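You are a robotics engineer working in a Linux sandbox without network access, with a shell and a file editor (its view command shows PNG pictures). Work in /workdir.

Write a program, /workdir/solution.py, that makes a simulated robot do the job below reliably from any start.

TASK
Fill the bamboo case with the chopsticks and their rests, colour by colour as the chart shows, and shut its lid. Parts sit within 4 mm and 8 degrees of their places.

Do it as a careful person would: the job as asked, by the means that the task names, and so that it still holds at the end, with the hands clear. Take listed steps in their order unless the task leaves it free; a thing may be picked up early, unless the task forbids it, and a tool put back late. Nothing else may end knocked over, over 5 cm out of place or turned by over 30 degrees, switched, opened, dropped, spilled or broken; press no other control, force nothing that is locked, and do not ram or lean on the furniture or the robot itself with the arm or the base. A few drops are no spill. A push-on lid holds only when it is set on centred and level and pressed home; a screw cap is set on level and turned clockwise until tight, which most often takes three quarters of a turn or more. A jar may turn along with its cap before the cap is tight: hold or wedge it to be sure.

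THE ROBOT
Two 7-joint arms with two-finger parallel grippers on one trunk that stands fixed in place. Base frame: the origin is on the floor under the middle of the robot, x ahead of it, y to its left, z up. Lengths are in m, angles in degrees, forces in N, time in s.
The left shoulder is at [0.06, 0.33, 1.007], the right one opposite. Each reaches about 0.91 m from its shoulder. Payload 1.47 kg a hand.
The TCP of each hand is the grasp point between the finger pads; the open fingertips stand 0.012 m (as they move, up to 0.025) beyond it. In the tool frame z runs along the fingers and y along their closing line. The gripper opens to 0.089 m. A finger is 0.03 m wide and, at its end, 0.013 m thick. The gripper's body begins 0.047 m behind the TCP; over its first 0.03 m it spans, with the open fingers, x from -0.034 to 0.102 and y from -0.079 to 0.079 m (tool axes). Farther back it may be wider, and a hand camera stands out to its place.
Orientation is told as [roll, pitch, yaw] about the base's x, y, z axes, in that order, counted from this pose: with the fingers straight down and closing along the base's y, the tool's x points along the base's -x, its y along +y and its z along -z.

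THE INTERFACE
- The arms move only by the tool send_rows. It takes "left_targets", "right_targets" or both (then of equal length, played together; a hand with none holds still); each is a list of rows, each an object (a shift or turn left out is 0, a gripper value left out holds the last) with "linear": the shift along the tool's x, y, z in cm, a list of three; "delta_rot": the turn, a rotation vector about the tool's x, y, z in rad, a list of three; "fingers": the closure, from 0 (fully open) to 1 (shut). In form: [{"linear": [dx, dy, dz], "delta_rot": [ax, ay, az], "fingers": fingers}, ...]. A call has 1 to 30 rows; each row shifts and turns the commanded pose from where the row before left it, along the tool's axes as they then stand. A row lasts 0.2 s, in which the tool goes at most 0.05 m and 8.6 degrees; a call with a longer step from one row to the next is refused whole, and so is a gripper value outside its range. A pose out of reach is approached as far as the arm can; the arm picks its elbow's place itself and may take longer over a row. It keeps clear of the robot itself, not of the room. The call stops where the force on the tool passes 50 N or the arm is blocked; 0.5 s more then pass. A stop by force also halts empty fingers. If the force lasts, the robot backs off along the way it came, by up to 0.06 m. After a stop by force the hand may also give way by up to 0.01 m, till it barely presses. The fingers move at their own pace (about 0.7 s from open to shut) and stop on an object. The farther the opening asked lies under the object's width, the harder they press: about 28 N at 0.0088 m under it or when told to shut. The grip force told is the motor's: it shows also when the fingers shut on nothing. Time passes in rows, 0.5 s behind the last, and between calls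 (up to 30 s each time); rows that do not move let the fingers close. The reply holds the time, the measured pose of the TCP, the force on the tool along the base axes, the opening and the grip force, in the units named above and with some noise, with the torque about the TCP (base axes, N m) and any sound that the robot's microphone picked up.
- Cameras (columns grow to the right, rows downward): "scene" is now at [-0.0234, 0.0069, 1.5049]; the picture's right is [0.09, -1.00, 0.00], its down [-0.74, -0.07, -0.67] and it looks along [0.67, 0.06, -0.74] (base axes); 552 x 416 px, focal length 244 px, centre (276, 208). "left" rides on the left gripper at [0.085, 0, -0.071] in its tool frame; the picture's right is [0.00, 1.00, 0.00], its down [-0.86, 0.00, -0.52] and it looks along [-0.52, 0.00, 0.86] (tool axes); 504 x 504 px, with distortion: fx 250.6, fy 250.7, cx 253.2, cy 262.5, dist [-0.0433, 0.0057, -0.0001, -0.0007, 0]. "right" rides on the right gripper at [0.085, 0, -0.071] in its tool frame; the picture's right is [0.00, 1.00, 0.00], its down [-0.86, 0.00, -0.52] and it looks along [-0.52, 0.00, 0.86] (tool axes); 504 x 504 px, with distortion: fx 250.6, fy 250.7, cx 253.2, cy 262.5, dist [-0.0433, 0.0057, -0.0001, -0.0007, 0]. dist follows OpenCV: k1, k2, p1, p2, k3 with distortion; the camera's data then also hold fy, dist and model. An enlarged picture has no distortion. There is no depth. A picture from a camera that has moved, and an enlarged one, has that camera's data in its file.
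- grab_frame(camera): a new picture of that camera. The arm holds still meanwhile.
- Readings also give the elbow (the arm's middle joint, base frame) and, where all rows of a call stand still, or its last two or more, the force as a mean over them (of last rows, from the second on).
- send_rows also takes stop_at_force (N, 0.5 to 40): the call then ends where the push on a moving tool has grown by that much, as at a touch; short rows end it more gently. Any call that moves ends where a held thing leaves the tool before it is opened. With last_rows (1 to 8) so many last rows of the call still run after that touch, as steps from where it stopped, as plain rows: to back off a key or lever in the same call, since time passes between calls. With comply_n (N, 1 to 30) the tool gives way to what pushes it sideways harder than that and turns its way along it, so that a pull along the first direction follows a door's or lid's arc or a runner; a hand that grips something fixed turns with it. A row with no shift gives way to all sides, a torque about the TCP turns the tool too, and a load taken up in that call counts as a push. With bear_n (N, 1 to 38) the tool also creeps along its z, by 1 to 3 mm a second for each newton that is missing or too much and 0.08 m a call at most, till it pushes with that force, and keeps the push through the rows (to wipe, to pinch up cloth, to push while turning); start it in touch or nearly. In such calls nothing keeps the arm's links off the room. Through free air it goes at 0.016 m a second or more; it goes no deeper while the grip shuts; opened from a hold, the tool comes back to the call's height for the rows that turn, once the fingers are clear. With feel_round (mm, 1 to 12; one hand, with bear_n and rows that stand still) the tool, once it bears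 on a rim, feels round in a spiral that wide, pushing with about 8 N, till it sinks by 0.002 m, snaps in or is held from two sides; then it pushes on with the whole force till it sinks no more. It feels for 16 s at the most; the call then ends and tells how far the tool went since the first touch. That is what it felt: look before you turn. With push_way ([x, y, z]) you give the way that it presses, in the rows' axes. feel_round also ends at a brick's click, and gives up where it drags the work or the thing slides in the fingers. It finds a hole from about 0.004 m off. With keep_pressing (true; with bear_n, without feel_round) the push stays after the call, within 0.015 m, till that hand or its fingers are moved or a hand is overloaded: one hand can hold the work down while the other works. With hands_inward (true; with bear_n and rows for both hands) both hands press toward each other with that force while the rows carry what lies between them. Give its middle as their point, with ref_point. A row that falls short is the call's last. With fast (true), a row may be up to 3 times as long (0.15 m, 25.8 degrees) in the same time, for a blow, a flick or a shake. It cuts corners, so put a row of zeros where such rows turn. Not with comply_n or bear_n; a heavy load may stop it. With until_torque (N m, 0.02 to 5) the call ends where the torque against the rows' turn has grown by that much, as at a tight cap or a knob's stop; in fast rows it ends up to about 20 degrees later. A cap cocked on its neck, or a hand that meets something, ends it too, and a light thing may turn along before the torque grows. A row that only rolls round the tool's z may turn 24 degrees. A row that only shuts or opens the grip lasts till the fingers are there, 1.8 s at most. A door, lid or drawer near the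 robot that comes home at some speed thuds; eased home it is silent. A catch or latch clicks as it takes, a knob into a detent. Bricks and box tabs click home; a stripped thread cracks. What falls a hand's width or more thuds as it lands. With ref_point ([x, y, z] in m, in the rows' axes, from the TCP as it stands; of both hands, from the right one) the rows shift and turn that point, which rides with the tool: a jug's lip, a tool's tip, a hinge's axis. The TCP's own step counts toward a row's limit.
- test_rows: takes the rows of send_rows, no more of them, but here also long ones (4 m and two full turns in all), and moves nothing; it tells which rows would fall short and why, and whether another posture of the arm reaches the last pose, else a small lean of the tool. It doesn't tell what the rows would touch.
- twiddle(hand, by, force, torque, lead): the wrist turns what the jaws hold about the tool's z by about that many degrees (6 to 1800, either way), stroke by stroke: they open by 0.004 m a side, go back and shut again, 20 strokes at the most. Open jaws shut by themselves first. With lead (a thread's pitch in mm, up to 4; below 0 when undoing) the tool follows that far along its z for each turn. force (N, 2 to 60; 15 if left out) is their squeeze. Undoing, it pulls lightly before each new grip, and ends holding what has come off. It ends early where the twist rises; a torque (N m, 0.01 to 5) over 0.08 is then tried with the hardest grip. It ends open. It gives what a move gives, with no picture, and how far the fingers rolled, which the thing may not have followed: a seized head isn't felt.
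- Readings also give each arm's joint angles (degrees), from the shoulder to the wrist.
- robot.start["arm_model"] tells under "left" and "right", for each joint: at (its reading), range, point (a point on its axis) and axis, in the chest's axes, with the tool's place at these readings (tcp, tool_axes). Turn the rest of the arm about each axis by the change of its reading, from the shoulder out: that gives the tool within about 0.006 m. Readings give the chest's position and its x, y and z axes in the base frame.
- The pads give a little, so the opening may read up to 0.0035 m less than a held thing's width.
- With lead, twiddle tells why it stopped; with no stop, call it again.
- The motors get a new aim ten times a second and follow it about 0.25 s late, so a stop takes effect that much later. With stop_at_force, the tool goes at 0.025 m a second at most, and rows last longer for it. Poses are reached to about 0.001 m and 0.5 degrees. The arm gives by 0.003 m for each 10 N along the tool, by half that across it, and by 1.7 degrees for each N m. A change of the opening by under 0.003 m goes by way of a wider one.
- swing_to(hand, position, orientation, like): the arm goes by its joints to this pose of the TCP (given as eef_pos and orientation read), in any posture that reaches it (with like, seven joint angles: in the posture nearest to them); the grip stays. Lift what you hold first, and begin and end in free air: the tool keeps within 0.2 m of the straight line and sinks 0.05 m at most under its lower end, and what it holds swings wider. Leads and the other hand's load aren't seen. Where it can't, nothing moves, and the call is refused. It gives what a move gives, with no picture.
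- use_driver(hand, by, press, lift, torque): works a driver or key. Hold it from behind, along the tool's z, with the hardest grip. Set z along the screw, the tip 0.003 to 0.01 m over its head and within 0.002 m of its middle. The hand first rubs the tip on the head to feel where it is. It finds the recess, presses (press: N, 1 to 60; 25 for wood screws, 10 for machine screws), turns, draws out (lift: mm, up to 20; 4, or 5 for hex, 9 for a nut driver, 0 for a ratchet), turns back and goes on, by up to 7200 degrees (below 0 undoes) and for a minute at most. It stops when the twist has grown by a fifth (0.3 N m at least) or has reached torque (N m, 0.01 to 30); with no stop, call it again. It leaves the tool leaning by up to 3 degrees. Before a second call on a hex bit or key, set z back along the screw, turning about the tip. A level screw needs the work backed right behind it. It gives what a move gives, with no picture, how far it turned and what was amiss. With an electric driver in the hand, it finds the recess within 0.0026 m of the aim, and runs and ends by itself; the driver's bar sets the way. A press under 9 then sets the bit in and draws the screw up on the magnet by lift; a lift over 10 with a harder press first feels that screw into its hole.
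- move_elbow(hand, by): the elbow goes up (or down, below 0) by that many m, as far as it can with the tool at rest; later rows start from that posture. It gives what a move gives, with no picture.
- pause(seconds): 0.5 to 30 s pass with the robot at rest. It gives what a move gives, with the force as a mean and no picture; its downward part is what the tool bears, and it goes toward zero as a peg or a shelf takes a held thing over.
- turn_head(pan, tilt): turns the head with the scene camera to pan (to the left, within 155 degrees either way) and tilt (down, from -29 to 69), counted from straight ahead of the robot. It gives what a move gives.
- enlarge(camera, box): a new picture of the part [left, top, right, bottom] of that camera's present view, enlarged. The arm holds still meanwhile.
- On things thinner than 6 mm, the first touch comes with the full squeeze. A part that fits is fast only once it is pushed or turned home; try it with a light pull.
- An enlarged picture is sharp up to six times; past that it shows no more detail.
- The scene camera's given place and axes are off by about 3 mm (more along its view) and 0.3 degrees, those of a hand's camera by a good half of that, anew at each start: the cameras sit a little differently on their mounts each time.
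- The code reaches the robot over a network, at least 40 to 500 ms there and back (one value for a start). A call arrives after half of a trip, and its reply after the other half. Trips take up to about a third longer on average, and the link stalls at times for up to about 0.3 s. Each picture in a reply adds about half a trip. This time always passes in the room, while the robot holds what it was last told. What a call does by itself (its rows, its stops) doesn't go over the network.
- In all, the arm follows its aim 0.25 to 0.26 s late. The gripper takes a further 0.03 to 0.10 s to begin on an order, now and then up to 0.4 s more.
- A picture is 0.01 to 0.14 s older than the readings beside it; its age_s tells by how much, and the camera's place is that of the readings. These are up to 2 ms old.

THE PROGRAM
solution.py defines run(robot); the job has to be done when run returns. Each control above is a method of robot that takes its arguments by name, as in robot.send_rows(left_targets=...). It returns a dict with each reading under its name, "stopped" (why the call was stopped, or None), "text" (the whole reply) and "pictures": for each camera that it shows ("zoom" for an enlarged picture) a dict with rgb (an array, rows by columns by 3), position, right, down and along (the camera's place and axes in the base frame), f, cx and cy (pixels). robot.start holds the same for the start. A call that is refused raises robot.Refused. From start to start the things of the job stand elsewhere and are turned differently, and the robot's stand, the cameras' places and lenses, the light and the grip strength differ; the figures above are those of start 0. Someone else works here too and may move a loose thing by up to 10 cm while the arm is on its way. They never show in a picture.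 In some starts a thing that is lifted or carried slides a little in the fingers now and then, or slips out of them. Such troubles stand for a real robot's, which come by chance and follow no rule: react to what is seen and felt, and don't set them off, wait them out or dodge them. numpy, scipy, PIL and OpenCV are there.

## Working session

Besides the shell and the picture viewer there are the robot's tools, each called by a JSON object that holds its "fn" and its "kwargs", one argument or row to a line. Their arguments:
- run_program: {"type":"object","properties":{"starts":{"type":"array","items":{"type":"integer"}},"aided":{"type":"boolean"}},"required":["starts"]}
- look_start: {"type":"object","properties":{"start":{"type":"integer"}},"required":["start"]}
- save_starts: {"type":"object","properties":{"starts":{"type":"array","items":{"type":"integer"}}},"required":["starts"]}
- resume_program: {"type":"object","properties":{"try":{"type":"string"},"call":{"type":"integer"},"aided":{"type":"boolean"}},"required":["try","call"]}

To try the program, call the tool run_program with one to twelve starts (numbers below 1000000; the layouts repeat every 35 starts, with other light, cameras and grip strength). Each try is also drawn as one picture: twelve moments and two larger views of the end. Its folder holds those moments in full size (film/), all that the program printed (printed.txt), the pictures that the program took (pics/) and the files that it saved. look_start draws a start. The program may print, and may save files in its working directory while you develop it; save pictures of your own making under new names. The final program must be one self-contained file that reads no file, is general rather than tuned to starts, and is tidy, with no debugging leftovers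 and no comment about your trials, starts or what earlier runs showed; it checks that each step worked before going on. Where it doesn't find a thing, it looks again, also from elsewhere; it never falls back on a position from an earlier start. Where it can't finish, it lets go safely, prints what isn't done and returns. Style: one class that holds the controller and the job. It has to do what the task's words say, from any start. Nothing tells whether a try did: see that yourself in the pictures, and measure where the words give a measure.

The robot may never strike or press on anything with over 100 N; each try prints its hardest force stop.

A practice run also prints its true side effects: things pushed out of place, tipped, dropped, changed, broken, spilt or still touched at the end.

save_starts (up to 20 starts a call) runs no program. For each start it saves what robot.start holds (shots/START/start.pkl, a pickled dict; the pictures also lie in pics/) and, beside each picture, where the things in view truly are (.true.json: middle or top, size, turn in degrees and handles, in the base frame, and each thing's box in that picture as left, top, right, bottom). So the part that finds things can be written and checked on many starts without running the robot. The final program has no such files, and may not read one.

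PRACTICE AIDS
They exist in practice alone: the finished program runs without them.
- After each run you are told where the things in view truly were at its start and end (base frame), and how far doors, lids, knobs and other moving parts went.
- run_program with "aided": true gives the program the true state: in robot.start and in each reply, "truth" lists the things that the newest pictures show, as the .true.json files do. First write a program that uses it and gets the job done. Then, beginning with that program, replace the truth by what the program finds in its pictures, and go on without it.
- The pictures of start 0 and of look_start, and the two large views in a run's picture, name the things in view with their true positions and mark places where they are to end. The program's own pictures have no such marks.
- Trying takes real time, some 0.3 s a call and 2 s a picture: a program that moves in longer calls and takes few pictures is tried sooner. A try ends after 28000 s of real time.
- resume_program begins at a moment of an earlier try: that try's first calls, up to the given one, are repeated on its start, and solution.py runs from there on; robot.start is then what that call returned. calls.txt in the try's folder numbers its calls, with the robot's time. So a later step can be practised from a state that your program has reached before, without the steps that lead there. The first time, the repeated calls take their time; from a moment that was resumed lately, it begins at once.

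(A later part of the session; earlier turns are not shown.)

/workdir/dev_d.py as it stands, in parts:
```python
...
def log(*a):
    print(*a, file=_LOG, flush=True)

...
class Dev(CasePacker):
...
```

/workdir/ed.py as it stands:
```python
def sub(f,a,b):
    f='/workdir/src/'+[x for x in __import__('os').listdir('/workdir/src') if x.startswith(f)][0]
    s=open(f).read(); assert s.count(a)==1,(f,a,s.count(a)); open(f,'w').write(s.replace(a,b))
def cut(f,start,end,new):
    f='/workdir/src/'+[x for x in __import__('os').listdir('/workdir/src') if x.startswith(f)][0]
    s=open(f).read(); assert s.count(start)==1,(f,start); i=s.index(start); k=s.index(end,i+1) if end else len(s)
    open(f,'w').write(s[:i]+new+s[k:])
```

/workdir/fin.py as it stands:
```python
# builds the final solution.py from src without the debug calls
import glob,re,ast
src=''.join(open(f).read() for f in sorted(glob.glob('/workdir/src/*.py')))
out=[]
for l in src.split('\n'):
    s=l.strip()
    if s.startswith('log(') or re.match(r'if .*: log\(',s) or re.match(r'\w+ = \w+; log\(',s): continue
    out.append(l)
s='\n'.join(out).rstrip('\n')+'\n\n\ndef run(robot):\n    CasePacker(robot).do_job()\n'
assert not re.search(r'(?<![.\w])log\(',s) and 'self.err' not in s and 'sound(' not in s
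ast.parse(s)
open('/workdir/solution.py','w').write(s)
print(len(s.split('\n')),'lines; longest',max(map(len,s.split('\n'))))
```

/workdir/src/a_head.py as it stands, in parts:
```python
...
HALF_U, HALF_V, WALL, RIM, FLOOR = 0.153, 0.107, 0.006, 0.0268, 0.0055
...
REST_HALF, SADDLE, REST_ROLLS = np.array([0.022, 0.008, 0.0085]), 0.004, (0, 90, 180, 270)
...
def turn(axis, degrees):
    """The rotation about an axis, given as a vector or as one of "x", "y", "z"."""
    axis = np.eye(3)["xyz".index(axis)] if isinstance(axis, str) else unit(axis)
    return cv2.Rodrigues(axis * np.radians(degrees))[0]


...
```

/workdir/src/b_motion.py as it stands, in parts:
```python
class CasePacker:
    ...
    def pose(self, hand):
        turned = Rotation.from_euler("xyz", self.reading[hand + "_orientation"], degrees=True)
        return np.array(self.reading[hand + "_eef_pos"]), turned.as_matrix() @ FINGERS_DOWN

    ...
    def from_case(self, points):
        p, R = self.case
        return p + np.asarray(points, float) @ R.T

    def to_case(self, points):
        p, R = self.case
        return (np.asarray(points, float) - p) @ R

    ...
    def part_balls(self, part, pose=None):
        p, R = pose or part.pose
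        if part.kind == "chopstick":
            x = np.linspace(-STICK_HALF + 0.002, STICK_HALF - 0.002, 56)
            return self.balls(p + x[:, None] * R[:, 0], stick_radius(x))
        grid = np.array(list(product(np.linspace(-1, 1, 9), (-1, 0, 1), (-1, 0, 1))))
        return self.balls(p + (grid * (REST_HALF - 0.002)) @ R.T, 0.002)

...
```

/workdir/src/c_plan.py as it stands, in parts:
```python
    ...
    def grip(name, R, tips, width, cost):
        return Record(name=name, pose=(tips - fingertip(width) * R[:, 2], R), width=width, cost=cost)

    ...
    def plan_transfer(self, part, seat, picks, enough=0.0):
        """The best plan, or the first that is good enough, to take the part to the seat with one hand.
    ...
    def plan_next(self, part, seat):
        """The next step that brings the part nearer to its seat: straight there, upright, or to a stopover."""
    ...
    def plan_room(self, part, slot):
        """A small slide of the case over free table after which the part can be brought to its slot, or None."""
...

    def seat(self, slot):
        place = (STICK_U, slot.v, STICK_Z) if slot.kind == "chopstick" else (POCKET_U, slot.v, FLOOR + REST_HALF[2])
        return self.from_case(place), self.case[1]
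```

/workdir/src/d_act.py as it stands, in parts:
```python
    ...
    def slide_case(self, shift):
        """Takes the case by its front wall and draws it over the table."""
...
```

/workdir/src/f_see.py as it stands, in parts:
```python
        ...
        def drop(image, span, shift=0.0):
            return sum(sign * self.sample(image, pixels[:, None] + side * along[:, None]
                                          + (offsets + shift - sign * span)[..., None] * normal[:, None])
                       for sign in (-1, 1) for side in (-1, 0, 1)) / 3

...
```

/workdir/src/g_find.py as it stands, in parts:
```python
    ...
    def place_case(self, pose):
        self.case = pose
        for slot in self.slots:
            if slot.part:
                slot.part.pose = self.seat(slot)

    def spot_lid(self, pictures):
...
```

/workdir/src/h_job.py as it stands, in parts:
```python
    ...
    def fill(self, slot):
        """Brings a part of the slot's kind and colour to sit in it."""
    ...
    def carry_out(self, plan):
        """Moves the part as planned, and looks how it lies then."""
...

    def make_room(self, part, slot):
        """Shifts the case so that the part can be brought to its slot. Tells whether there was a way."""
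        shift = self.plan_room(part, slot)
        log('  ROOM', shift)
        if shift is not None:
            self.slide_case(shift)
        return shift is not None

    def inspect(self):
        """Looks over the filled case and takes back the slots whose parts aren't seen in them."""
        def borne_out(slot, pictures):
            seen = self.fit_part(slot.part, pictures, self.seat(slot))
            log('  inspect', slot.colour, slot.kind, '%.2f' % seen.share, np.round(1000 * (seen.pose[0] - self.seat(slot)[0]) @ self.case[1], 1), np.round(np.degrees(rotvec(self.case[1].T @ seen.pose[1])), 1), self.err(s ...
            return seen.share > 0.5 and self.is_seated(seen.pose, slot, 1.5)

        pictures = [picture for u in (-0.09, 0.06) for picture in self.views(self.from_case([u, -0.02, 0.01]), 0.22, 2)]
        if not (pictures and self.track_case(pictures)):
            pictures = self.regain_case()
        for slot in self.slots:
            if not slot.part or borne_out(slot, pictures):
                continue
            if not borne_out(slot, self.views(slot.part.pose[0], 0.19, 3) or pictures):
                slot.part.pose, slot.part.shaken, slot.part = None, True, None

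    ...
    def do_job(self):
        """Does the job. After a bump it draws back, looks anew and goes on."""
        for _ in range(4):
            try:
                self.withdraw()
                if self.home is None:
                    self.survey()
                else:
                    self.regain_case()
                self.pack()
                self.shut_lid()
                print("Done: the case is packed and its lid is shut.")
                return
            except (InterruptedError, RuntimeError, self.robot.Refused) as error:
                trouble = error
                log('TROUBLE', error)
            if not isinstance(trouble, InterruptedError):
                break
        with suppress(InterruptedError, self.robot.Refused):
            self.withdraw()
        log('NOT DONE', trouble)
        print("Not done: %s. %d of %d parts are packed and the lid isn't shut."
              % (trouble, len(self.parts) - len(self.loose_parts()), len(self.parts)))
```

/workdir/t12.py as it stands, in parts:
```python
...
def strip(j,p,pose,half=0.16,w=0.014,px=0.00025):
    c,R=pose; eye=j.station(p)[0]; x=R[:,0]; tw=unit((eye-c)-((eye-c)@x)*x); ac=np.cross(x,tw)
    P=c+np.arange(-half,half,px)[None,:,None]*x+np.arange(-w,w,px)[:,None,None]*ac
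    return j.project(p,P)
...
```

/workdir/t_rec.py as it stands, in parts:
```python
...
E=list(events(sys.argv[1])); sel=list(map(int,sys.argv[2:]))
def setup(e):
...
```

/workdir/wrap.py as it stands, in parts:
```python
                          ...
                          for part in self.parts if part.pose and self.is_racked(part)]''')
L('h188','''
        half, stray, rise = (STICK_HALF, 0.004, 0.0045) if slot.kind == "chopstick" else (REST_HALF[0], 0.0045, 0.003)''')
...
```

```bash
cd /workdir && sed -i "s/L('h188'/L('h189'/" wrap.py && python wrap.py | tail -2 && python fin.py && python - <<'EOF'
import ast,difflib
a=ast.unparse(ast.parse(open('sol_before_tidy.py').read())).split('\n'); b=ast.unparse(ast.parse(open('solution.py').read())).split('\n')
for l in difflib.unified_diff(a,b,n=0,lineterm=''):
    if not l.startswith('@@'): print(l[0],l[1:].strip()[:230])
EOF
```

```text
h59 |         for radii in COARSE[1:], FINE[1:]:
h189 |         half, stray = (STICK_HALF, 0.004) if slot.kind == "chopstick" else (REST_HALF[0], 0.0045)
1855 lines; longest 120
- --
+ ++
- corners = p + np.array([(x, y * (opening / 2 + 0.01), fingertip(opening)) for x in (-0.0145, 0.0145) for y in (-1, 1)]) @ R.T
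+ corners = [(x, y * (opening / 2 + 0.01), fingertip(opening)) for x in (-0.0145, 0.0145) for y in (-1, 1)]
+ corners = p + np.array(corners) @ R.T
- room = min([room] + [(segment_distance(tall[:, :3], a, b) - tall[:, 3]).min() - r - 0.008 for a, b, r in links])
+ for a, b, radius in links:
+ room = min(room, (segment_distance(tall[:, :3], a, b) - tall[:, 3]).min() - radius - 0.008)
- places = np.array([np.r_[p, 0.1 * lean, 0.001 * yaw] for p, R in nodes for lean, yaw in [self.heading(hand, (p, R))]])
+ headings = [self.heading(hand, node) for node in nodes]
+ places = np.array([np.r_[p, 0.1 * lean, 0.001 * yaw] for (p, _), (lean, yaw) in zip(nodes, headings)])
- """Takes the hand round the obstacles to the goal, where its fingers have this opening. Tells whether it came there."""
+ """Takes the hand round the obstacles to the goal, where its fingers have this opening.
+ Tells whether it came there."""
- grips = [self.stick_grip(part, *way) for way in product(sides, pitches, (-0.045, -0.025, 0.0, 0.025, 0.045))]
+ spots = (-0.045, -0.025, 0.0, 0.025, 0.045)
+ grips = [self.stick_grip(part, *way) for way in product(sides, pitches, spots)]
- grips = [self.side_grip(*way, 0.02) for way in product(sides, range(-45, 46, 15), (0.0, -0.012, 0.012, -0.022, 0.022))]
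+ spots = (0.0, -0.012, 0.012, -0.022, 0.022)
+ grips = [self.side_grip(*way, 0.02) for way in product(sides, range(-45, 46, 15), spots)]
- grips += [self.end_grip(*way) for way in product((90, -90), (0, -15, 15, -30, 30, -45, 45), (0.0, -0.005, 0.005, -0.01, 0.01))]
+ leans, spots = ((0, -15, 15, -30, 30, -45, 45), (0.0, -0.005, 0.005, -0.01, 0.01))
+ grips += [self.end_grip(*way) for way in product((90, -90), leans, spots)]
- depth = np.clip(centre[2] - self.ground([centre])[0] - 0.0008, 0.0015, min(0.004 + 0.003 * slant + 0.02 * rise, 0.009))
+ deepest = min(0.004 + 0.003 * slant + 0.02 * rise, 0.009)
+ depth = np.clip(centre[2] - self.ground([centre])[0] - 0.0008, 0.0015, deepest)
- return self.grip((side, spot), R, np.array([spot, 0, 0.014 * slant - depth]), 2 * float(stick_radius(spot)), cost)
+ tips = np.array([spot, 0, 0.014 * slant - depth])
+ return self.grip((side, spot), R, tips, 2 * float(stick_radius(spot)), cost)
- for roll in (0, -10, 10, -20, 20, -27, 27, -34, 34, -41, 41) if part.kind == 'chopstick' or is_askew(part) else (0,):
+ any_roll = part.kind == 'chopstick' or is_askew(part)
+ for roll in (0, -10, 10, -20, 20, -27, 27, -34, 34, -41, 41) if any_roll else (0,):
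- arms = [self.posture(hand, station) for station in (pose, self.backed(pose, 0, 0.03), self.backed(pose, 0.05))]
+ stations = (pose, self.backed(pose, 0, 0.03), self.backed(pose, 0.05))
+ arms = [self.posture(hand, station) for station in stations]
- for (swing, lean), sense, side, hand in product(((80, 40), (80, 25), (80, 55), (65, 20), (65, 45), (65, 5), (65, 60)), senses, (90, -90), HANDS):
- grip, drop = (self.end_grip(side, -sense * lean), Record(pose=(p + 0.004 * UP, R @ turn('x', sense * swing)), roll=0))
+ swings = ((80, 40), (80, 25), (80, 55), (65, 20), (65, 45), (65, 5), (65, 60))
+ for (swing, lean), sense, side, hand in product(swings, senses, (90, -90), HANDS):
+ grip = self.end_grip(side, -sense * lean)
+ drop = Record(pose=(p + 0.004 * UP, R @ turn('x', sense * swing)), roll=0)
- if all((self.posture(hand, pose) and self.clearance(hand, pose, pick.opening, balls) > 0.001 for pose in poses)):
+ if all((self.clearance(hand, pose, pick.opening, balls) > 0.001 and self.posture(hand, pose) for pose in poses)):
- seated = [slot.part for slot in self.slots]
- things = np.vstack(self.fixtures + [self.part_balls(other) for other in self.parts if other.pose and other not in seated])
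+ things = np.vstack(self.fixtures + [self.part_balls(other) for other in self.loose_parts() if other.pose])
- possible = np.linalg.norm(shift) > 0.01 and gaps.min(initial=1) > 0.015 and self.plan_next(part, self.seat(slot))
+ free = np.linalg.norm(shift) > 0.01 and gaps.min(initial=1) > 0.015
+ possible = free and self.plan_next(part, self.seat(slot))
- for x, y, z in [(x, side * y, z) for y, z in ((0.06, -0.025), (0.04, -0.04), (0.06, 0.0)) for x in (back, 0.0) for side in sorted((-1, 1), key=lambda side: -side * R[2, 1])] + [(-0.05, 0, -0.03), (0.04, 0, -0.04), (0, 0, -0.06)]:
+ sides = sorted((-1, 1), key=lambda side: -side * R[2, 1])
+ shifts = [(x, side * y, z) for y, z in ((0.06, -0.025), (0.04, -0.04), (0.06, 0.0)) for x in (back, 0.0) for side in sides]
+ for x, y, z in shifts + [(-0.05, 0, -0.03), (0.04, 0, -0.04), (0, 0, -0.06)]:
- balls = balls[~((abs(self.to_case(balls[:, :3])[:, 1] + HALF_V - WALL / 2) < 0.004) & (balls[:, 2] < self.table + RIM))]
+ on_wall = abs(self.to_case(balls[:, :3])[:, 1] + HALF_V - WALL / 2) < 0.004
+ balls = balls[~(on_wall & (balls[:, 2] < self.table + RIM))]
- if None not in arms and max((arm.strain for arm in arms)) < 0.5 and (self.clearance(hand, pose, 0.014, balls) > 0.001):
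+ easy = None not in arms and max((arm.strain for arm in arms)) < 0.5
+ if easy and self.clearance(hand, pose, 0.014, balls) > 0.001:
- arms = [self.posture(hand, pose) for _, pose, _ in stations] + [self.posture(hand, self.backed(first, 0.04))]
+ arms = [self.posture(hand, pose) for _, pose, _ in stations]
+ arms.append(self.posture(hand, self.backed(first, 0.04)))
- return self.match(scene, self.lid_outline, pose) > 0.65 and angle_between(pose[1], level_axes(pose[1][:, 0])) < LID_SHUT
+ slope = angle_between(pose[1], level_axes(pose[1][:, 0]))
+ return self.match(scene, self.lid_outline, pose) > 0.65 and slope < LID_SHUT
- for corner in product(*(np.linspace(a, b, n) if n > 1 else [(a + b) / 2] for a, b, n in zip(low, high, counts))):
+ starts = [np.linspace(a, b, n) if n > 1 else [(a + b) / 2] for a, b, n in zip(low, high, counts)]
+ for corner in product(*starts):
- return self.picture('scene', {**whole, 'rgb': canvas.clip(0, 255), **{key: 3 * whole[key] for key in ('f', 'cx', 'cy')}})
+ lens = {key: 3 * whole[key] for key in ('f', 'cx', 'cy')}
+ return self.picture('scene', {**whole, **lens, 'rgb': canvas.clip(0, 255)})
- """Which points lie in the picture, hidden neither by the case and its lid's frame nor by the camera's own hand."""
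+ """Which points lie in the picture, hidden neither by the case and its lid nor by the camera's own hand."""
- return sum((sign * self.sample(image, pixels[:, None] + (offsets + shift - sign * span)[..., None] * normal[:, None] + side * along[:, None]) for sign in (-1, 1) for side in (-1, 0, 1))) / 3
+ return sum((sign * self.sample(image, pixels[:, None] + side * along[:, None] + (offsets + shift - sign * span)[..., None] * normal[:, None]) for sign in (-1, 1) for side in (-1, 0, 1))) / 3
- ridge = np.max([drop(picture.like[key], 1.5, half) - drop(picture.like[key], 1.5, -half) for key in ('wood', 'shaft')], 0).clip(0) / 2
- gate, strength = (np.where(half > 0, ridge, gate), np.where(half > 0, 100 * ridge ** 2 + ridge * 10, strength))
+ ridges = [drop(picture.like[key], 1.5, half) - drop(picture.like[key], 1.5, -half) for key in ('wood', 'shaft')]
+ ridge = np.max(ridges, 0).clip(0) / 2
+ gate = np.where(half > 0, ridge, gate)
+ strength = np.where(half > 0, 100 * ridge ** 2 + ridge * 10, strength)
- groups = [np.concatenate([edges.colours == colour for edges in found]) for colour in {piece[3] for piece in outline(UP)}]
+ colours = {piece[3] for piece in outline(UP)}
+ groups = [np.concatenate([edges.colours == colour for edges in found]) for colour in colours]
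- edges = self.edges(picture, outline, self.fit([picture], outline, pose, (0.01, 0.01, 0, 0, 0, 0.3), FINE), 0.002)
- return np.nansum(1 / (1 + (edges.miss / np.linalg.norm(edges.gradient, axis=1) / 0.0004) ** 2)) / max(len(edges.miss), 16)
+ pose = self.fit([picture], outline, pose, (0.01, 0.01, 0, 0, 0, 0.3), FINE)
+ edges = self.edges(picture, outline, pose, 0.002)
+ misses = edges.miss / np.linalg.norm(edges.gradient, axis=1)
+ return np.nansum(1 / (1 + (misses / 0.0004) ** 2)) / max(len(misses), 16)
- contrast = mean(colour, stroke, yaw) - reduce(np.maximum, (mean(colour, flank, yaw) for flank in flanks))
- score = score * contrast.clip(0.02, 0.8)
+ beside = reduce(np.maximum, (mean(colour, flank, yaw) for flank in flanks))
+ score = score * (mean(colour, stroke, yaw) - beside).clip(0.02, 0.8)
+ leeway = (0.03, 0.03, 0 if self.table else 0.03, 0, 0, 0.1)
- self.case = self.fit([picture], self.case_outline, self.case, (0.03, 0.03, 0 if self.table else 0.03, 0, 0, 0.1), radii)
- best = max(best, (self.match([picture], self.case_outline, self.case), self.case), key=lambda result: result[0])
+ self.case = self.fit([picture], self.case_outline, self.case, leeway, radii)
+ share = self.match([picture], self.case_outline, self.case)
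+ best = (share, self.case) if share > best[0] else best
- xs = np.linspace(BAND_START + 0.005, STICK_HALF - 0.005, 12) if kind == 'chopstick' else np.linspace(-0.018, 0.018, 12)
+ ends = (BAND_START + 0.005, STICK_HALF - 0.005) if kind == 'chopstick' else (-0.018, 0.018)
+ xs = np.linspace(*ends, 12)
- pattern = np.select([at < BAND_START - 0.03, at < BAND_START, at < STICK_HALF, at < STICK_HALF + 0.01], [0, -1, 1, -0.5])
+ borders = (BAND_START - 0.03, BAND_START, STICK_HALF, STICK_HALF + 0.01)
+ pattern = np.select([at < border for border in borders], [0, -1, 1, -0.5])
- leeway = (0.01, 0.01, 0.005 * depth, 0, 0.05 * depth, 0.1) if part.kind == 'chopstick' else (0.01, 0.01, 0.0005, 0, 0, 0.3)
+ if part.kind == 'chopstick':
+ leeway = (0.01, 0.01, 0.005 * depth, 0, 0.05 * depth, 0.1)
+ else:
+ leeway = (0.01, 0.01, 0.0005, 0, 0, 0.3)
- face = np.array(list(product(*(np.linspace(-1, 1, n) if i != k else [1.0] for i, n in enumerate((9, 4, 4))))))
- points = middles[:, None] + np.sign(sights[:, k, None, None]) * (face * (REST_HALF - MM)) @ axes.transpose(0, 2, 1)
+ ticks = [np.linspace(-1, 1, n) if i != k else [1.0] for i, n in enumerate((9, 4, 4))]
+ face = np.array(list(product(*ticks))) * (REST_HALF - MM)
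+ points = middles[:, None] + np.sign(sights[:, k, None, None]) * face @ axes.transpose(0, 2, 1)
- axes = np.resize(axes, (count, 3, 3)) @ Rotation.from_rotvec(random.normal(0, 0.3 * scale, (count, 3))).as_matrix()
+ nudges = Rotation.from_rotvec(random.normal(0, 0.3 * scale, (count, 3))).as_matrix()
+ axes = np.resize(axes, (count, 3, 3)) @ nudges
- if best.share > (0.92 if part.shaken else 0.85) or (best.share < 0.15 and (not part.shaken)) or len(pictures) == 1:
+ decided = best.share > 0.92 if part.shaken else not 0.15 <= best.share <= 0.85
+ if decided or len(pictures) == 1:
- """Seeks a part round a place, but neither on the chart nor where another part lies. Gives how well it is borne out, or 0."""
+ """Seeks a part round a place, but neither on the chart nor where another part lies.
+ Gives how well it is borne out, or 0."""
- for guess in islice((guess for guess in guesses if not taken(guess) and self.shows(picture, part.kind, guess)), 4):
+ guesses = (guess for guess in guesses if not taken(guess) and self.shows(picture, part.kind, guess))
+ for guess in islice(guesses, 4):
- swatches = contrasts.max(0).clip(0, 0.3) * (np.minimum(at(views['wood'], -0.5), at(views['wood'], 0.5)) > 0.35)
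+ on_wood = np.minimum(at(views['wood'], -0.5), at(views['wood'], 0.5)) > 0.35
+ swatches = contrasts.max(0).clip(0, 0.3) * on_wood
- order = [COLOURS[at(contrasts.argmax(0), row)[spot]] for row in range(-2, 3)] if score[spot] > best[0] else []
+ if score[spot] <= best[0]:
+ continue
+ order = [COLOURS[at(contrasts.argmax(0), row)[spot]] for row in range(-2, 3)]
- best = (score[spot], (order, eye + (wall[spot] - eye) * (self.table + CHART_MIDDLE - eye[2]) / (wall[spot][2] - eye[2])))
+ sight = wall[spot] - eye
+ best = (score[spot], (order, eye + sight * (self.table + CHART_MIDDLE - eye[2]) / sight[2]))
+ 
+ def difference(spot, other):
+ turned = angle_between(spot.pose[1], other.pose[1])
+ return np.linalg.norm(spot.eye - other.eye) + (0.003 if varied else -0.0005) * turned
- chosen.append(max(spots, key=lambda spot: min((np.linalg.norm(spot.eye - other.eye) + (0.003 if varied else -0.0005) * angle_between(spot.pose[1], other.pose[1]) for other in chosen))))
+ chosen.append(max(spots, key=lambda spot: min((difference(spot, other) for other in chosen))))
- return [self.snap(hand) for spot in sorted(spots, key=lambda spot: spot.yaw) if self.travel(hand, spot.pose, WIDE)]
+ spots = sorted(spots, key=lambda spot: spot.yaw)
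+ return [self.snap(hand) for spot in spots if self.travel(hand, spot.pose, WIDE)]
+ leeway = (0.02, 0.02, 0.01, 0, 0, 0.1)
- self.case = self.fit(pictures, self.case_outline, self.case, (0.02, 0.02, 0.01, 0, 0, 0.1), radii, calibrate=True)
+ self.case = self.fit(pictures, self.case_outline, self.case, leeway, radii, calibrate=True)
- board = np.stack(np.broadcast_arrays(x, y + np.arange(-0.34, 0.45, 0.03)[:, None], self.table + np.arange(0, 0.28, 0.03)), -1)
+ ys, zs = (y + np.arange(-0.34, 0.45, 0.03), self.table + np.arange(0, 0.28, 0.03))
+ board = np.stack(np.broadcast_arrays(x, ys[:, None], zs), -1)
+ 
+ def merit(hand):
+ return np.ptp([0] + [slant(spot) for spot in spots[hand]]) - np.linalg.norm(self.shoulder[hand] - p)
- spots = {hand: self.viewpoints(hand, (p + self.hallmark(part.kind, part.pose)) / 2, 0.17, (30, 45)) for hand in HANDS}
- hand = max(HANDS, key=lambda hand: np.ptp([0] + [slant(spot) for spot in spots[hand]]) - np.linalg.norm(self.shoulder[hand] - p))
+ target = (p + self.hallmark(part.kind, part.pose)) / 2
+ spots = {hand: self.viewpoints(hand, target, 0.17, (30, 45)) for hand in HANDS}
+ hand = max(HANDS, key=merit)
- if not 0 < self.spot_part(part, pictures, middle, np.array([0.3, 0.55]), 0.5) < DOUBTFUL or self.confirm(part):
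+ share = self.spot_part(part, pictures, middle, np.array([0.3, 0.55]), 0.5)
+ if not 0 < share < DOUBTFUL or self.confirm(part):
- if part.pose and any((self.in_sight(picture, self.part_balls(part)[:, :3] + 0.004 * UP).all() for picture in pictures)):
+ points = self.part_balls(part)[:, :3] + 0.004 * UP if part.pose else None
+ if part.pose and any((self.in_sight(picture, points).all() for picture in pictures)):
- half, stray = (STICK_HALF, 0.004) if slot.kind == 'chopstick' else (REST_HALF[0], 0.0045)
+ half, stray, rise = (STICK_HALF, 0.004, 0.0045) if slot.kind == 'chopstick' else (REST_HALF[0], 0.0045, 0.003)
- return abs(middle[:2]).max() < 0.003 * slack and aside < stray * slack and (high < (0.0045 if slot.kind == 'chopstick' else 0.003))
+ return abs(middle[:2]).max() < 0.003 * slack and aside < stray * slack and (high < rise)
- if slot.part and (not borne_out(slot, pictures)) and (not borne_out(slot, self.views(slot.part.pose[0], 0.19, 3) or pictures)):
+ if not slot.part or borne_out(slot, pictures):
+ continue
+ if not borne_out(slot, self.views(slot.part.pose[0], 0.19, 3) or pictures):
```

```bash
cd /workdir && python - <<'EOF'
from ed import *
sub('c','''    def seat(self, slot):''','''    def plan_clearing(self, part, slot):
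        """A plan that takes a seated chopstick which hems the part in back to a rack, or None."""
        for stick in [other.part for other in self.slots[::-1] if other.part and other.kind == "chopstick"]:
            near = cdist(self.part_balls(part)[:, :3], self.part_balls(stick)[:, :3]).min() < 0.025
            here, stick.pose = stick.pose, None
            helps = near and self.plan_next(part, self.seat(slot))
            stick.pose = here
            picks = {}
            plans = [plan for stop in self.racked if helps and (plan := self.plan_transfer(stick, stop, picks))]
            if plans:
                return min(plans, key=lambda plan: plan.cost)
        return None

    def seat(self, slot):''')
cut('h','''    def make_room(self, part, slot):''','''    def inspect(self):''','''    def make_room(self, part, slot):
        """Takes a neighbour out again, or shifts the case, so that the part can be brought to its slot.
        Tells whether there was a way."""
        plan = self.plan_clearing(part, slot)
        if plan:
            log('  CLEARING', plan.part.colour, plan.hand, plan.cost)
            next(other for other in self.slots if other.part is plan.part).part = None
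            self.carry_out(plan)
            return True
        shift = self.plan_room(part, slot)
        log('  ROOM', shift)
        if shift is not None:
            self.slide_case(shift)
        return shift is not None

''')
sub('h','''            for slot in self.slots:
                if not slot.part:
                    self.fill(slot)
            self.inspect()''','''            waiting = [slot for slot in self.slots if not slot.part]
            while waiting:
                filled = [slot for slot in self.slots if slot.part]
                self.fill(waiting.pop(0))
                waiting = [slot for slot in filled if not slot.part] + waiting
            self.inspect()''')
EOF
cat > t_clr.py <<'EOF'
import sys; sys.argv=['x','025']
from t_rec import *
e=E[31]; j,t,part=setup(e)
part.pose=(np.array([0.612,0.073,0.754]),turn('z',t['yaw']))
slot=[s for s in j.slots if not s.part and (s.kind,s.colour)==(e.kind,e.colour)][0]
t0=time.time(); print(j.plan_next(part,j.seat(slot)),time.time()-t0,len(j.racked))
t0=time.time(); p=j.plan_clearing(part,slot); print(p and (p.part.colour,j.to_case(p.part.pose[0]),p.hand,p.cost,p.grip.name,p.pick,p.seat[0],p.drop.roll),time.time()-t0)
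EOF
python t_clr.py; cat mk.sh; cat dev_d.py | tail -12
```

```text
None 1.4868316650390625 6
('green', array([ 0.03, -0.01,  0.02]), 'right', np.float64(7.099724004779469), (0, 0.025), namespace(roll=34, opening=0.012566666666666667, cost=np.float64(6.488612893668359)), array([ 0.7 , -0.18,  0.76]), 0) 4.444966793060303
cd /workdir; cat src/*.py ${1:-dev_d.py} > solution.py; python -c "import solution" ; rm -f log.txt dump.pkl
        if not c: return ''
        t = min(c, key=lambda t: np.linalg.norm(np.array(t['centre']) - pose[0]))
        y = np.degrees(np.arctan2(pose[1][1, 0], pose[1][0, 0]))
        return 'TRUE-est %s yaw %.1f tilt %s z %s' % (np.round(1000 * (np.array(t['centre']) - pose[0]) @ level_axes(pose[1][:, 0]), 1), (t['yaw'] - y + 90) % 180 - 90, t['tilt'], t['foot_top_z'])

def run(robot):
    np.set_printoptions(suppress=True, linewidth=250)
    try:
        Dev(robot).do_job()
    except Exception:
        log(traceback.format_exc())
    log('END %.0f' % (time.time() - T0))
```

```bash
cd /workdir && python - <<'EOF'
from ed import *
sub('h','''            except (InterruptedError, RuntimeError, self.robot.Refused) as error:
                trouble = error
                log('TROUBLE', error)
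            if not isinstance(trouble, InterruptedError):
                break
''','''            except InterruptedError as bump:
                trouble = bump
                log('TROUBLE', bump)
            except Exception as error:      # whatever it is, the hands still have to let go and draw back
                trouble = error
                log('TROUBLE', traceback.format_exc())
                break
''')
s=open('dev_d.py').read()
s=s.replace('def run(robot):','''class Hemmed(Dev):
    def fill(self, slot):
        k = [s is slot for s in self.slots].index(True)
        if k == 4 and not hasattr(self, 'placed'):
            self.placed = True
            part = [p for p in self.parts if (p.kind, p.colour) == ('rest', slot.colour)][0]
            plan = self.plan_transfer(part, (self.from_case([-0.004, slot.v - 0.0195, FLOOR + REST_HALF[2]]), self.case[1]), {})
            log('HEM', bool(plan))
            if plan: self.carry_out(plan)
        if k == 6:
            self.inspect()
            log('RECOVERED', sum(bool(s.part) for s in self.slots), 'of 6')
            raise RuntimeError('ENOUGH')
        super().fill(slot)

def run(robot):''').replace('Dev(robot).do_job','Hemmed(robot).do_job')
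open('dev_g.py','w').write(s)
EOF
sh mk.sh dev_g.py
```

```text
(no output)
```

{"fn": "run_program", "kwargs": {
  "starts": [1130,1132,1133,1136],
  "aided": true
}}

```text
start 1130: the program ran to its end; ended at 568 s after 345 calls; force stops 0; side effects: none; picture: runs/026_start1130/film.png
truly, at the start (base frame, m): bamboo case middle [0.639, 0.069, 0.753], turned -92.0 degrees; red chopstick rest middle [0.485, -0.041, 0.748], turned 86.0 degrees; red chopstick middle [0.7, 0.383, 0.758], turned 0.0 degrees; red chopstick middle [0.7, -0.185, 0.758], turned 180.0 degrees; yellow chopstick rest middle [0.499, 0.379, 0.748], turned -26.0 degrees; yellow chopstick middle [0.7, 0.327, 0.758], turned 0.0 degrees; yellow chopstick middle [0.7, -0.241, 0.758], turned 180.0 degrees; green chopstick rest middle [0.538, -0.259, 0.748], turned 22.0 degrees; green chopstick middle [0.7, 0.411, 0.758], turned 0.0 degrees; green chopstick middle [0.7, -0.213, 0.758], turned 180.0 degrees; blue chopstick rest middle [0.544, 0.288, 0.748], turned 71.0 degrees; blue chopstick middle [0.7, 0.299, 0.758], turned 0.0 degrees; blue chopstick middle [0.7, -0.157, 0.758], turned 180.0 degrees; black chopstick rest middle [0.523, -0.198, 0.748], turned 12.0 degrees; black chopstick middle [0.7, 0.355, 0.758], turned 0.0 degrees; black chopstick middle [0.7, -0.129, 0.758], turned 180.0 degrees
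truly, at the end (base frame, m): bamboo case middle [0.639, 0.069, 0.753], turned -92.0 degrees; red chopstick rest middle [0.72, 0.184, 0.753], turned -92.0 degrees; red chopstick middle [0.705, 0.033, 0.758], turned -92.0 degrees; red chopstick middle [0.722, 0.034, 0.758], turned -92.0 degrees; yellow chopstick rest middle [0.681, 0.185, 0.753], turned -92.0 degrees; yellow chopstick middle [0.669, 0.035, 0.758], turned -92.0 degrees; yellow chopstick middle [0.684, 0.034, 0.758], turned -92.0 degrees; green chopstick rest middle [0.538, -0.259, 0.748], turned 22.0 degrees; green chopstick middle [0.7, 0.411, 0.758], turned 0.0 degrees; green chopstick middle [0.7, -0.213, 0.758], turned 180.0 degrees; blue chopstick rest middle [0.544, 0.288, 0.748], turned 71.0 degrees; blue chopstick middle [0.7, 0.299, 0.758], turned 0.0 degrees; blue chopstick middle [0.7, -0.156, 0.758], turned 180.0 degrees; black chopstick rest middle [0.523, -0.198, 0.748], turned 12.0 degrees; black chopstick middle [0.7, 0.355, 0.758], turned 0.0 degrees; black chopstick middle [0.7, -0.129, 0.758], turned 180.0 degrees
Not done: ENOUGH. 6 of 15 parts are packed and the lid isn't shut.

start 1132: the program ran to its end; ended at 516 s after 294 calls; force stops 0; side effects: none; picture: runs/026_start1132/film.png
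truly, at the start (base frame, m): bamboo case middle [0.598, 0.167, 0.753], turned -86.0 degrees; red chopstick rest middle [0.551, -0.062, 0.748], turned 115.0 degrees; red chopstick middle [0.7, 0.433, 0.758], turned 0.0 degrees; red chopstick middle [0.7, -0.135, 0.758], turned 180.0 degrees; yellow chopstick rest middle [0.499, 0.472, 0.748], turned 97.0 degrees; yellow chopstick middle [0.7, 0.377, 0.758], turned 0.0 degrees; yellow chopstick middle [0.7, -0.191, 0.758], turned 180.0 degrees; green chopstick rest middle [0.496, -0.203, 0.748], turned 0.0 degrees; green chopstick middle [0.7, 0.461, 0.758], turned 0.0 degrees; green chopstick middle [0.7, -0.163, 0.758], turned 180.0 degrees; blue chopstick rest middle [0.506, 0.403, 0.748], turned 6.0 degrees; blue chopstick middle [0.7, 0.349, 0.758], turned 0.0 degrees; blue chopstick middle [0.7, -0.107, 0.758], turned 180.0 degrees; black chopstick rest middle [0.5, -0.122, 0.748], turned -162.0 degrees; black chopstick middle [0.7, 0.405, 0.758], turned 0.0 degrees; black chopstick middle [0.7, -0.079, 0.758], turned 180.0 degrees
truly, at the end (base frame, m): bamboo case middle [0.6, 0.167, 0.753], turned -86.0 degrees; red chopstick rest middle [0.666, 0.29, 0.753], turned -86.0 degrees; red chopstick middle [0.671, 0.139, 0.758], turned -86.0 degrees; red chopstick middle [0.687, 0.141, 0.758], turned -86.0 degrees; yellow chopstick rest middle [0.61, 0.172, 0.753], turned -86.0 degrees; yellow chopstick middle [0.648, 0.138, 0.758], turned -85.0 degrees; yellow chopstick middle [0.633, 0.136, 0.758], turned -86.0 degrees; green chopstick rest middle [0.496, -0.203, 0.748], turned 0.0 degrees; green chopstick middle [0.7, 0.461, 0.758], turned 0.0 degrees; green chopstick middle [0.7, -0.163, 0.758],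 turned 180.0 degrees; blue chopstick rest middle [0.506, 0.403, 0.748], turned 6.0 degrees; blue chopstick middle [0.7, 0.349, 0.758], turned 0.0 degrees; blue chopstick middle [0.7, -0.107, 0.758], turned 180.0 degrees; black chopstick rest middle [0.5, -0.122, 0.748], turned -162.0 degrees; black chopstick middle [0.7, 0.405, 0.758], turned 0.0 degrees; black chopstick middle [0.7, -0.079, 0.758], turned 180.0 degrees
Not done: ENOUGH. 5 of 15 parts are packed and the lid isn't shut.

start 1133: the program ran to its end; ended at 602 s after 348 calls; force stops 0; side effects: none; picture: runs/026_start1133/film.png
truly, at the start (base frame, m): bamboo case middle [0.59, 0.062, 0.753], turned -86.0 degrees; red chopstick rest middle [0.436, -0.176, 0.748], turned 88.0 degrees; red chopstick middle [0.65, 0.333, 0.758], turned 0.0 degrees; red chopstick middle [0.65, -0.235, 0.758], turned 180.0 degrees; yellow chopstick rest middle [0.498, 0.318, 0.748], turned -116.0 degrees; yellow chopstick middle [0.65, 0.277, 0.758], turned 0.0 degrees; yellow chopstick middle [0.65, -0.291, 0.758], turned 180.0 degrees; green chopstick rest middle [0.474, -0.314, 0.748], turned 131.0 degrees; green chopstick middle [0.65, 0.361, 0.758], turned 0.0 degrees; green chopstick middle [0.65, -0.263, 0.758], turned 180.0 degrees; blue chopstick rest middle [0.425, 0.255, 0.748], turned -154.0 degrees; blue chopstick middle [0.65, 0.249, 0.758], turned 0.0 degrees; blue chopstick middle [0.65, -0.207, 0.758], turned 180.0 degrees; black chopstick rest middle [0.487, -0.208, 0.748], turned 137.0 degrees; black chopstick middle [0.65, 0.305, 0.758], turned 0.0 degrees; black chopstick middle [0.65, -0.179, 0.758], turned 180.0 degrees
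truly, at the end (base frame, m): bamboo case middle [0.59, 0.061, 0.753], turned -86.0 degrees; red chopstick rest middle [0.658, 0.182, 0.753], turned -87.0 degrees; red chopstick middle [0.677, 0.032, 0.758], turned -86.0 degrees; red chopstick middle [0.66, 0.031, 0.758], turned -86.0 degrees; yellow chopstick rest middle [0.62, 0.18, 0.753], turned -86.0 degrees; yellow chopstick middle [0.639, 0.03, 0.758], turned -86.0 degrees; yellow chopstick middle [0.622, 0.03, 0.758], turned -86.0 degrees; green chopstick rest middle [0.474, -0.314, 0.748], turned 131.0 degrees; green chopstick middle [0.65, 0.361, 0.758], turned 0.0 degrees; green chopstick middle [0.65, -0.263, 0.758], turned 180.0 degrees; blue chopstick rest middle [0.425, 0.255, 0.748], turned -154.0 degrees; blue chopstick middle [0.65, 0.249, 0.758], turned 0.0 degrees; blue chopstick middle [0.65, -0.207, 0.758], turned 180.0 degrees; black chopstick rest middle [0.487, -0.208, 0.748], turned 137.0 degrees; black chopstick middle [0.65, 0.305, 0.758], turned 0.0 degrees; black chopstick middle [0.65, -0.179, 0.758], turned 180.0 degrees
Not done: ENOUGH. 6 of 15 parts are packed and the lid isn't shut.

start 1136: the program ran to its end; ended at 505 s after 340 calls; force stops 0; side effects: none; picture: runs/026_start1136/film.png
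truly, at the start (base frame, m): bamboo case middle [0.556, 0.088, 0.753], turned -68.0 degrees; red chopstick rest middle [0.439, -0.169, 0.748], turned 127.0 degrees; red chopstick middle [0.6, 0.383, 0.758], turned 0.0 degrees; red chopstick middle [0.6, -0.185, 0.758], turned 180.0 degrees; yellow chopstick rest middle [0.419, 0.458, 0.748], turned -154.0 degrees; yellow chopstick middle [0.6, 0.327, 0.758], turned 0.0 degrees; yellow chopstick middle [0.6, -0.241, 0.758], turned 180.0 degrees; green chopstick rest middle [0.416, -0.251, 0.748], turned 87.0 degrees; green chopstick middle [0.6, 0.411, 0.758], turned 0.0 degrees; green chopstick middle [0.6, -0.213, 0.758], turned 180.0 degrees; blue chopstick rest middle [0.444, 0.318, 0.748], turned 93.0 degrees; blue chopstick middle [0.6, 0.299, 0.758], turned 0.0 degrees; blue chopstick middle [0.6, -0.157, 0.758], turned 180.0 degrees; black chopstick rest middle [0.378, -0.158, 0.748], turned -88.0 degrees; black chopstick middle [0.6, 0.355, 0.758], turned 0.0 degrees; black chopstick middle [0.6, -0.129, 0.758], turned 180.0 degrees
truly, at the end (base frame, m): bamboo case middle [0.557, 0.088, 0.753], turned -68.0 degrees; red chopstick rest middle [0.585, 0.225, 0.753], turned 112.0 degrees; red chopstick middle [0.634, 0.081, 0.758], turned -68.0 degrees; red chopstick middle [0.649, 0.087, 0.758], turned -68.0 degrees; yellow chopstick rest middle [0.55, 0.211, 0.753], turned -68.0 degrees; yellow chopstick middle [0.613, 0.074, 0.758], turned -68.0 degrees; yellow chopstick middle [0.598, 0.068, 0.758], turned -69.0 degrees; green chopstick rest middle [0.416, -0.251, 0.748], turned 87.0 degrees; green chopstick middle [0.6, 0.411, 0.758], turned 0.0 degrees; green chopstick middle [0.6, -0.213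, 0.758], turned 180.0 degrees; blue chopstick rest middle [0.444, 0.318, 0.748], turned 93.0 degrees; blue chopstick middle [0.6, 0.299, 0.758], turned 0.0 degrees; blue chopstick middle [0.6, -0.157, 0.758], turned 180.0 degrees; black chopstick rest middle [0.378, -0.158, 0.748], turned -88.0 degrees; black chopstick middle [0.6, 0.355, 0.758], turned 0.0 degrees; black chopstick middle [0.6, -0.129, 0.758], turned 180.0 degrees
Not done: ENOUGH. 6 of 15 parts are packed and the lid isn't shut.
```

```bash
cd /workdir; for s in 1130 1132 1133 1136; do echo == $s; sed -n '/^HEM/,$p' runs/026_start$s/log.txt | grep -v "guess\|  #\|swung\|  case \|inspect\|lifted\|lid " | sed -n 7,45p | cut -c1-150; done
```

```text
== 1130
yellow chopstick 0.030 left cost 3.4 (180, 0.025) pitch 0 rolls 0 21 direct clock 346.9 433 droop 0.001
    examine yellow chopstick 0.98 1.00 0 [ 0.9  0.1 -1.2] [-0.   0.4 -0.1] TRUE-est [ 0.5 -0.5 -0.2] yaw 0.3 tilt 0 z [0.754, 0.761]
    creep [-0.3 -0.7  0.5] [-0.8, 0.1, 1.3] False
    gripped 0.0065 of 0.0066 [-0.3, -0.4, -0.3]
    creep [-0.7  0.7  0.6] [0.1, -0.8, -1.4] False
    lowered [1.5 0.6 0.1] [0.5, 0.2, 0.1] False
    examine yellow chopstick 0.98 1.00 0 [ 0.2 -0.3  0.7] [-0.   0.5  0.2] TRUE-est [ 0.6 -0.2 -0.4] yaw 0.1 tilt 10 z [0.754, 0.762]
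  SEATED
  CLOSER
  CLEARING yellow right 7.077746255411762
    examine yellow chopstick 1.00 1.00 0 [ 0.8 -0.1  1.1] [0.  0.1 0.1] TRUE-est [ 1.6  0.4 -0.8] yaw -0.0 tilt 10 z [0.754, 0.762]
    creep [-0.2 -0.8 -0.3] [0.1, -0.6, -0.1] False
    gripped 0.0068 of 0.0066 [0.2, -0.8, -0.2]
    creep [-0.2 -0.1  1. ] [0.3, -0.9, -0.1] False
    examine yellow chopstick 1.00 1.00 0 [ 0.4 -0.9  0.6] [ 0.  -0.6 -0. ] TRUE-est [ 0.   0.7 -1.3] yaw 0.2 tilt 45 z [0.753, 0.763]
yellow rest 0.038 left cost 0.0 (180, 0.0) pitch 0 rolls 0 0 direct clock 439.4 533 droop 0.004
    examine yellow rest 1.00 1.00 0 [ 0.1 -0.5  0.1] [ 0.  -0.  -0.5] TRUE-est [-1.1  0.2 -0.2] yaw 0.5 tilt 0 z [0.745, 0.762]
    creep [0.2 0.1 0.5] [-0.8, -0.4, 0.1] False
    gripped 0.0160 of 0.0160 [0.2, -0.9, 0.6]
    creep [ 0.9 -0.3 -0. ] [0.8, -0.3, -0.7] False
    examine yellow rest 1.00 1.00 0 [-1.1 -0.4  0.1] [-0.  -0.  -0.5] TRUE-est [ 0.7  0.3 -0.8] yaw 0.3 tilt 0 z [0.745, 0.762]
  SEATED
yellow chopstick 0.030 right cost 2.8 (0, 0.0) pitch 0 rolls 0 21 direct clock 482.9 579 droop 0.005
    examine yellow chopstick 1.00 1.00 0 [ 1.   0.  -0.8] [0. 0. 0.] TRUE-est [-1.   0.7 -0.5] yaw 0.2 tilt 45 z [0.753, 0.763]
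    creep [-0.5 -0.8 -0.1] [0.1, -0.3, 0.2] False
    gripped 0.0058 of 0.0060 [-0.6, -1.5, -0.5]
    creep [0.4 0.5 0.3] [-0.6, 0.2, 0.2] False
    lowered [ 0.8 -0.2 -0.1] [0.4, 0.5, -0.3] False
    examine yellow chopstick 1.00 1.00 0 [-1.4  0.6 -0.7] [-0.  -0.2  0.1] TRUE-est [0.9 1.1 1. ] yaw 0.0 tilt 45 z [0.753, 0.763]
  SEATED
RECOVERED 6 of 6
TROUBLE Traceback (most recent call last):
  File "solution.py", line 1897, in do_job
    self.pack()
    ~~~~~~~~~^^
  File "solution.py", line 1870, in pack
    self.fill(waiting.pop(0))
    ~~~~~~~~~^^^^^^^^^^^^^^^^
  File "solution.py", line 1957, in fill
== 1132
yellow chopstick 0.030 right cost 2.8 (0, 0.025) pitch 0 rolls 0 28 direct clock 369.6 522 droop 0.002
    examine yellow chopstick 1.00 1.00 0 [0.2 0.2 1.4] [-0.   0.2 -0.2] TRUE-est [ 0.1  0.6 -1. ] yaw -0.2 tilt 0 z [0.754, 0.761]
    creep [ 0.6  0.1 -0.2] [0.8, 0.1, 1.2] False
    gripped 0.0069 of 0.0066 [0.3, 0.5, -0.8]
    creep [-0.5 -0.2  0.3] [0.5, -0.4, 0.3] False
    lowered [2.  0.3 0.5] [-0.2, 0.0, -0.3] False
    examine yellow chopstick 1.00 1.00 0 [-1.  -0.4  0.3] [-0.  -0.4  0.1] TRUE-est [1.1 0.1 0. ] yaw -0.5 tilt 45 z [0.753, 0.763]
  SEATED
  CLOSER
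  CLEARING yellow right 8.28563353963645
    examine yellow chopstick 1.00 1.00 0 [ 0.1 -0.3  1.9] [0.  0.1 0.2] TRUE-est [ 1.8  0.5 -1.5] yaw -0.7 tilt 45 z [0.753, 0.763]
    creep [-0.3 -0.3  0.6] [0.1, 0.0, 0.0] False
    gripped 0.0003 of 0.0066 [-2.5, 0.8, 3.3]
  ROOM None
  SEARCH [('yellow', 'rest')] [0.59820801 0.16721802 0.73964041]
  CLOSER
  known yellow rest [0.61  0.173 0.753] 0 TRUE-est [-1.5 -0.3  0.2] yaw -0.4 tilt 0 z [0.745, 0.762]
  ROOM None
  SEATED
RECOVERED 5 of 6
TROUBLE Traceback (most recent call last):
  File "solution.py", line 1897, in do_job
    self.pack()
    ~~~~~~~~~^^
  File "solution.py", line 1870, in pack
    self.fill(waiting.pop(0))
    ~~~~~~~~~^^^^^^^^^^^^^^^^
  File "solution.py", line 1957, in fill
    raise RuntimeError('ENOUGH')
RuntimeError: ENOUGH

NOT DONE ENOUGH
END 669
== 1133
yellow chopstick 0.030 right cost 3.6 (0, 0.025) pitch 0 rolls 0 21 direct clock 355.0 437 droop -0.000
    examine yellow chopstick 0.98 1.00 0 [-0.9 -0.2 -0.4] [-0.  -0.2 -0.3] TRUE-est [ 0.4 -0.7  0.3] yaw 0.0 tilt 0 z [0.754, 0.761]
    creep [ 0.2 -0.1 -0.3] [0.0, -0.3, -0.6] False
    gripped 0.0067 of 0.0066 [-0.3, 0.5, -0.1]
    creep [-0.2 -0.  -1.4] [-0.5, 0.0, -0.7] False
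    lowered [-0.9 -0.4  1.3] [-0.3, 2.0, 1.0] False
    examine yellow chopstick 1.00 1.00 0 [2.4 0.7 0.1] [-0.  -0.5 -0.1] TRUE-est [-0.5  0.3  0.4] yaw -0.3 tilt 20 z [0.753, 0.763]
  SEATED
  CLOSER
  CLEARING yellow left 7.106620843319107
    examine yellow chopstick 1.00 1.00 0 [ 1.4 -0.2  1.6] [-0.   0.4  0.1] TRUE-est [-0.5  0.8 -1.1] yaw -0.6 tilt 20 z [0.753, 0.763]
    creep [-1.1  1.1 -0.6] [-0.8, 0.4, -0.5] False
    gripped 0.0067 of 0.0066 [0.9, 0.3, 0.3]
    creep [-0.2 -0.3 -0.1] [-0.4, -0.2, 0.2] False
    examine yellow chopstick 1.00 1.00 0 [-1.4 -0.4  0.1] [-0.   0.2 -0.1] TRUE-est [1.1 0.2 0.4] yaw 0.2 tilt 0 z [0.754, 0.761]
yellow rest 0.038 left cost 0.0 (180, 0.0) pitch 0 rolls 0 0 direct clock 479.0 557 droop 0.004
    examine yellow rest 0.88 0.76 0 [-0.5  0.4 -0.1] [ 0.  -0.   0.6] TRUE-est [-0.1  0.1  0.5] yaw -0.7 tilt 0 z [0.745, 0.762]
    creep [-0.  -0.4  0. ] [0.4, 0.0, -0.1] False
    gripped 0.0159 of 0.0160 [-0.2, 0.6, 0.6]
    creep [0.4 0.2 8.2] [-0.3, -0.2, -0.4] True
    creep [ 0.  -0.3 11.3] [-0.1, 0.9, -0.1] True
    creep [-0.4  0.7  8.1] [-0.3, 0.4, 0.9] True
    examine yellow rest 1.00 1.00 0 [ 0.7 -0.  -0.8] [-0.  -0.   0.8] TRUE-est [-0.  -0.1  0.3] yaw -0.6 tilt 0 z [0.745, 0.762]
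  SEATED
yellow chopstick 0.030 left cost 3.3 (180, 0.0) pitch 0 rolls 0 21 direct clock 524.4 611 droop 0.004
    examine yellow chopstick 0.97 0.97 0 [ 0.3 -0.1  0.5] [ 0.  -0.1  0. ] TRUE-est [ 0.7  0.3 -0.2] yaw 0.2 tilt 0 z [0.754, 0.761]
    creep [-0.2 -0.2  0.2] [-0.2, 0.5, -0.1] False
    gripped 0.0062 of 0.0060 [0.3, 1.7, 0.7]
    creep [ 0.1 -0.1  0.1] [0.2, 0.3, 0.4] False
    lowered [-0.   0.7 -0.9] [-0.5, 0.5, -0.4] False
    examine yellow chopstick 1.00 1.00 0 [ 0.5 -1.6  1.1] [-0.   0.2 -0.1] TRUE-est [-0.1  0.6 -0.6] yaw 0.5 tilt 45 z [0.753, 0.763]
  SEATED
RECOVERED 6 of 6
TROUBLE Traceback (most recent call last):
  File "solution.py", line 1897, in do_job
    self.pack()
    ~~~~~~~~~^^
  File "solution.py", line 1870, in pack
    self.fill(waiting.pop(0))
== 1136
yellow chopstick 0.030 right cost 3.9 (0, 0.025) pitch 0 rolls 0 14 direct clock 295.0 442 droop 0.001
    examine yellow chopstick 0.98 1.00 0 [ 0.1  0.3 -0.1] [-0.   0.3 -0.1] TRUE-est [ 0.5 -0.9  0.5] yaw -0.2 tilt 0 z [0.754, 0.761]
    creep [-1.1  0.  -0.2] [-0.7, -0.1, 0.5] False
    gripped 0.0068 of 0.0066 [-0.4, 0.1, -0.1]
    creep [-1.1  0.1 -0. ] [-0.3, 0.2, -0.1] False
    lowered [-0.1 -0.4 -0.2] [0.0, 0.1, -0.5] False
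    examine yellow chopstick 1.00 1.00 0 [ 1.8 -0.   0.2] [ 0.   0.2 -0.4] TRUE-est [-0.8 -0.6  0.4] yaw 0.3 tilt 29 z [0.753, 0.763]
  SEATED
  CLOSER
  CLEARING yellow left 6.31409826376351
    examine yellow chopstick 0.98 0.96 0 [ 0.6 -1.1  2.2] [-0.   0.2  0. ] TRUE-est [-0.4 -0.  -1.5] yaw 0.0 tilt 29 z [0.753, 0.763]
    creep [ 0.1 -0.9 -1.3] [-0.1, 0.1, 0.6] False
    gripped 0.0070 of 0.0066 [-0.9, 0.1, 0.0]
    creep [ 0.4 -0.3  1.4] [0.5, 0.1, -0.4] False
    examine yellow chopstick 1.00 1.00 0 [-0.9 -0.4  0.5] [ 0.  -0.3  0. ] TRUE-est [0.8 0.3 0.1] yaw -0.2 tilt 0 z [0.754, 0.761]
yellow rest 0.038 left cost 0.3 (180, 0.0) pitch 0 rolls 0 0 direct clock 400.2 550 droop -0.001
    examine yellow rest 1.00 1.00 0 [-0.7  0.3 -0.1] [-0.   0.   0.1] TRUE-est [ 0.7 -0.   0.6] yaw 0.1 tilt 0 z [0.745, 0.762]
    creep [-0.3 -0.2  0.4] [0.2, 0.9, -0.2] False
    gripped 0.0163 of 0.0160 [0.4, 0.2, 0.3]
    creep [0.9 0.2 2.2] [-0.8, 0.1, -0.1] True
    creep [-0.5 -0.1  4. ] [-0.2, 0.6, 0.1] True
    creep [0.6 0.3 0.2] [0.5, -0.3, -1.2] False
    examine yellow rest 1.00 1.00 0 [ 1.3 -0.1 -0.5] [ 0.  -0.   0.5] TRUE-est [-0.3 -0.1  0.1] yaw -0.2 tilt 0 z [0.745, 0.762]
  SEATED
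yellow chopstick 0.030 left cost 2.7 (180, 0.0) pitch 0 rolls 0 28 direct clock 443.4 604 droop 0.004
    examine yellow chopstick 0.98 0.97 0 [ 0.4  0.1 -0.3] [-0.   0.2 -0. ] TRUE-est [0.4 0.2 0.4] yaw -0.2 tilt 0 z [0.754, 0.761]
    creep [-0.7 -1.2 -0.5] [-1.1, -0.5, 0.1] False
    gripped 0.0059 of 0.0060 [-1.0, 2.7, 1.0]
    creep [ 0.  -0.6 -0.1] [0.1, 0.5, -0.1] False
    lowered [0.7 0.2 0.3] [-1.0, 0.0, -0.5] False
    examine yellow chopstick 1.00 1.00 0 [-0.3 -0.7  1.5] [ 0.   0.2 -0.2] TRUE-est [-0.3  0.6 -0.9] yaw -0.7 tilt 45 z [0.753, 0.763]
  SEATED
RECOVERED 6 of 6
TROUBLE Traceback (most recent call last):
  File "solution.py", line 1897, in do_job
    self.pack()
    ~~~~~~~~~^^
  File "solution.py", line 1870, in pack
    self.fill(waiting.pop(0))
```

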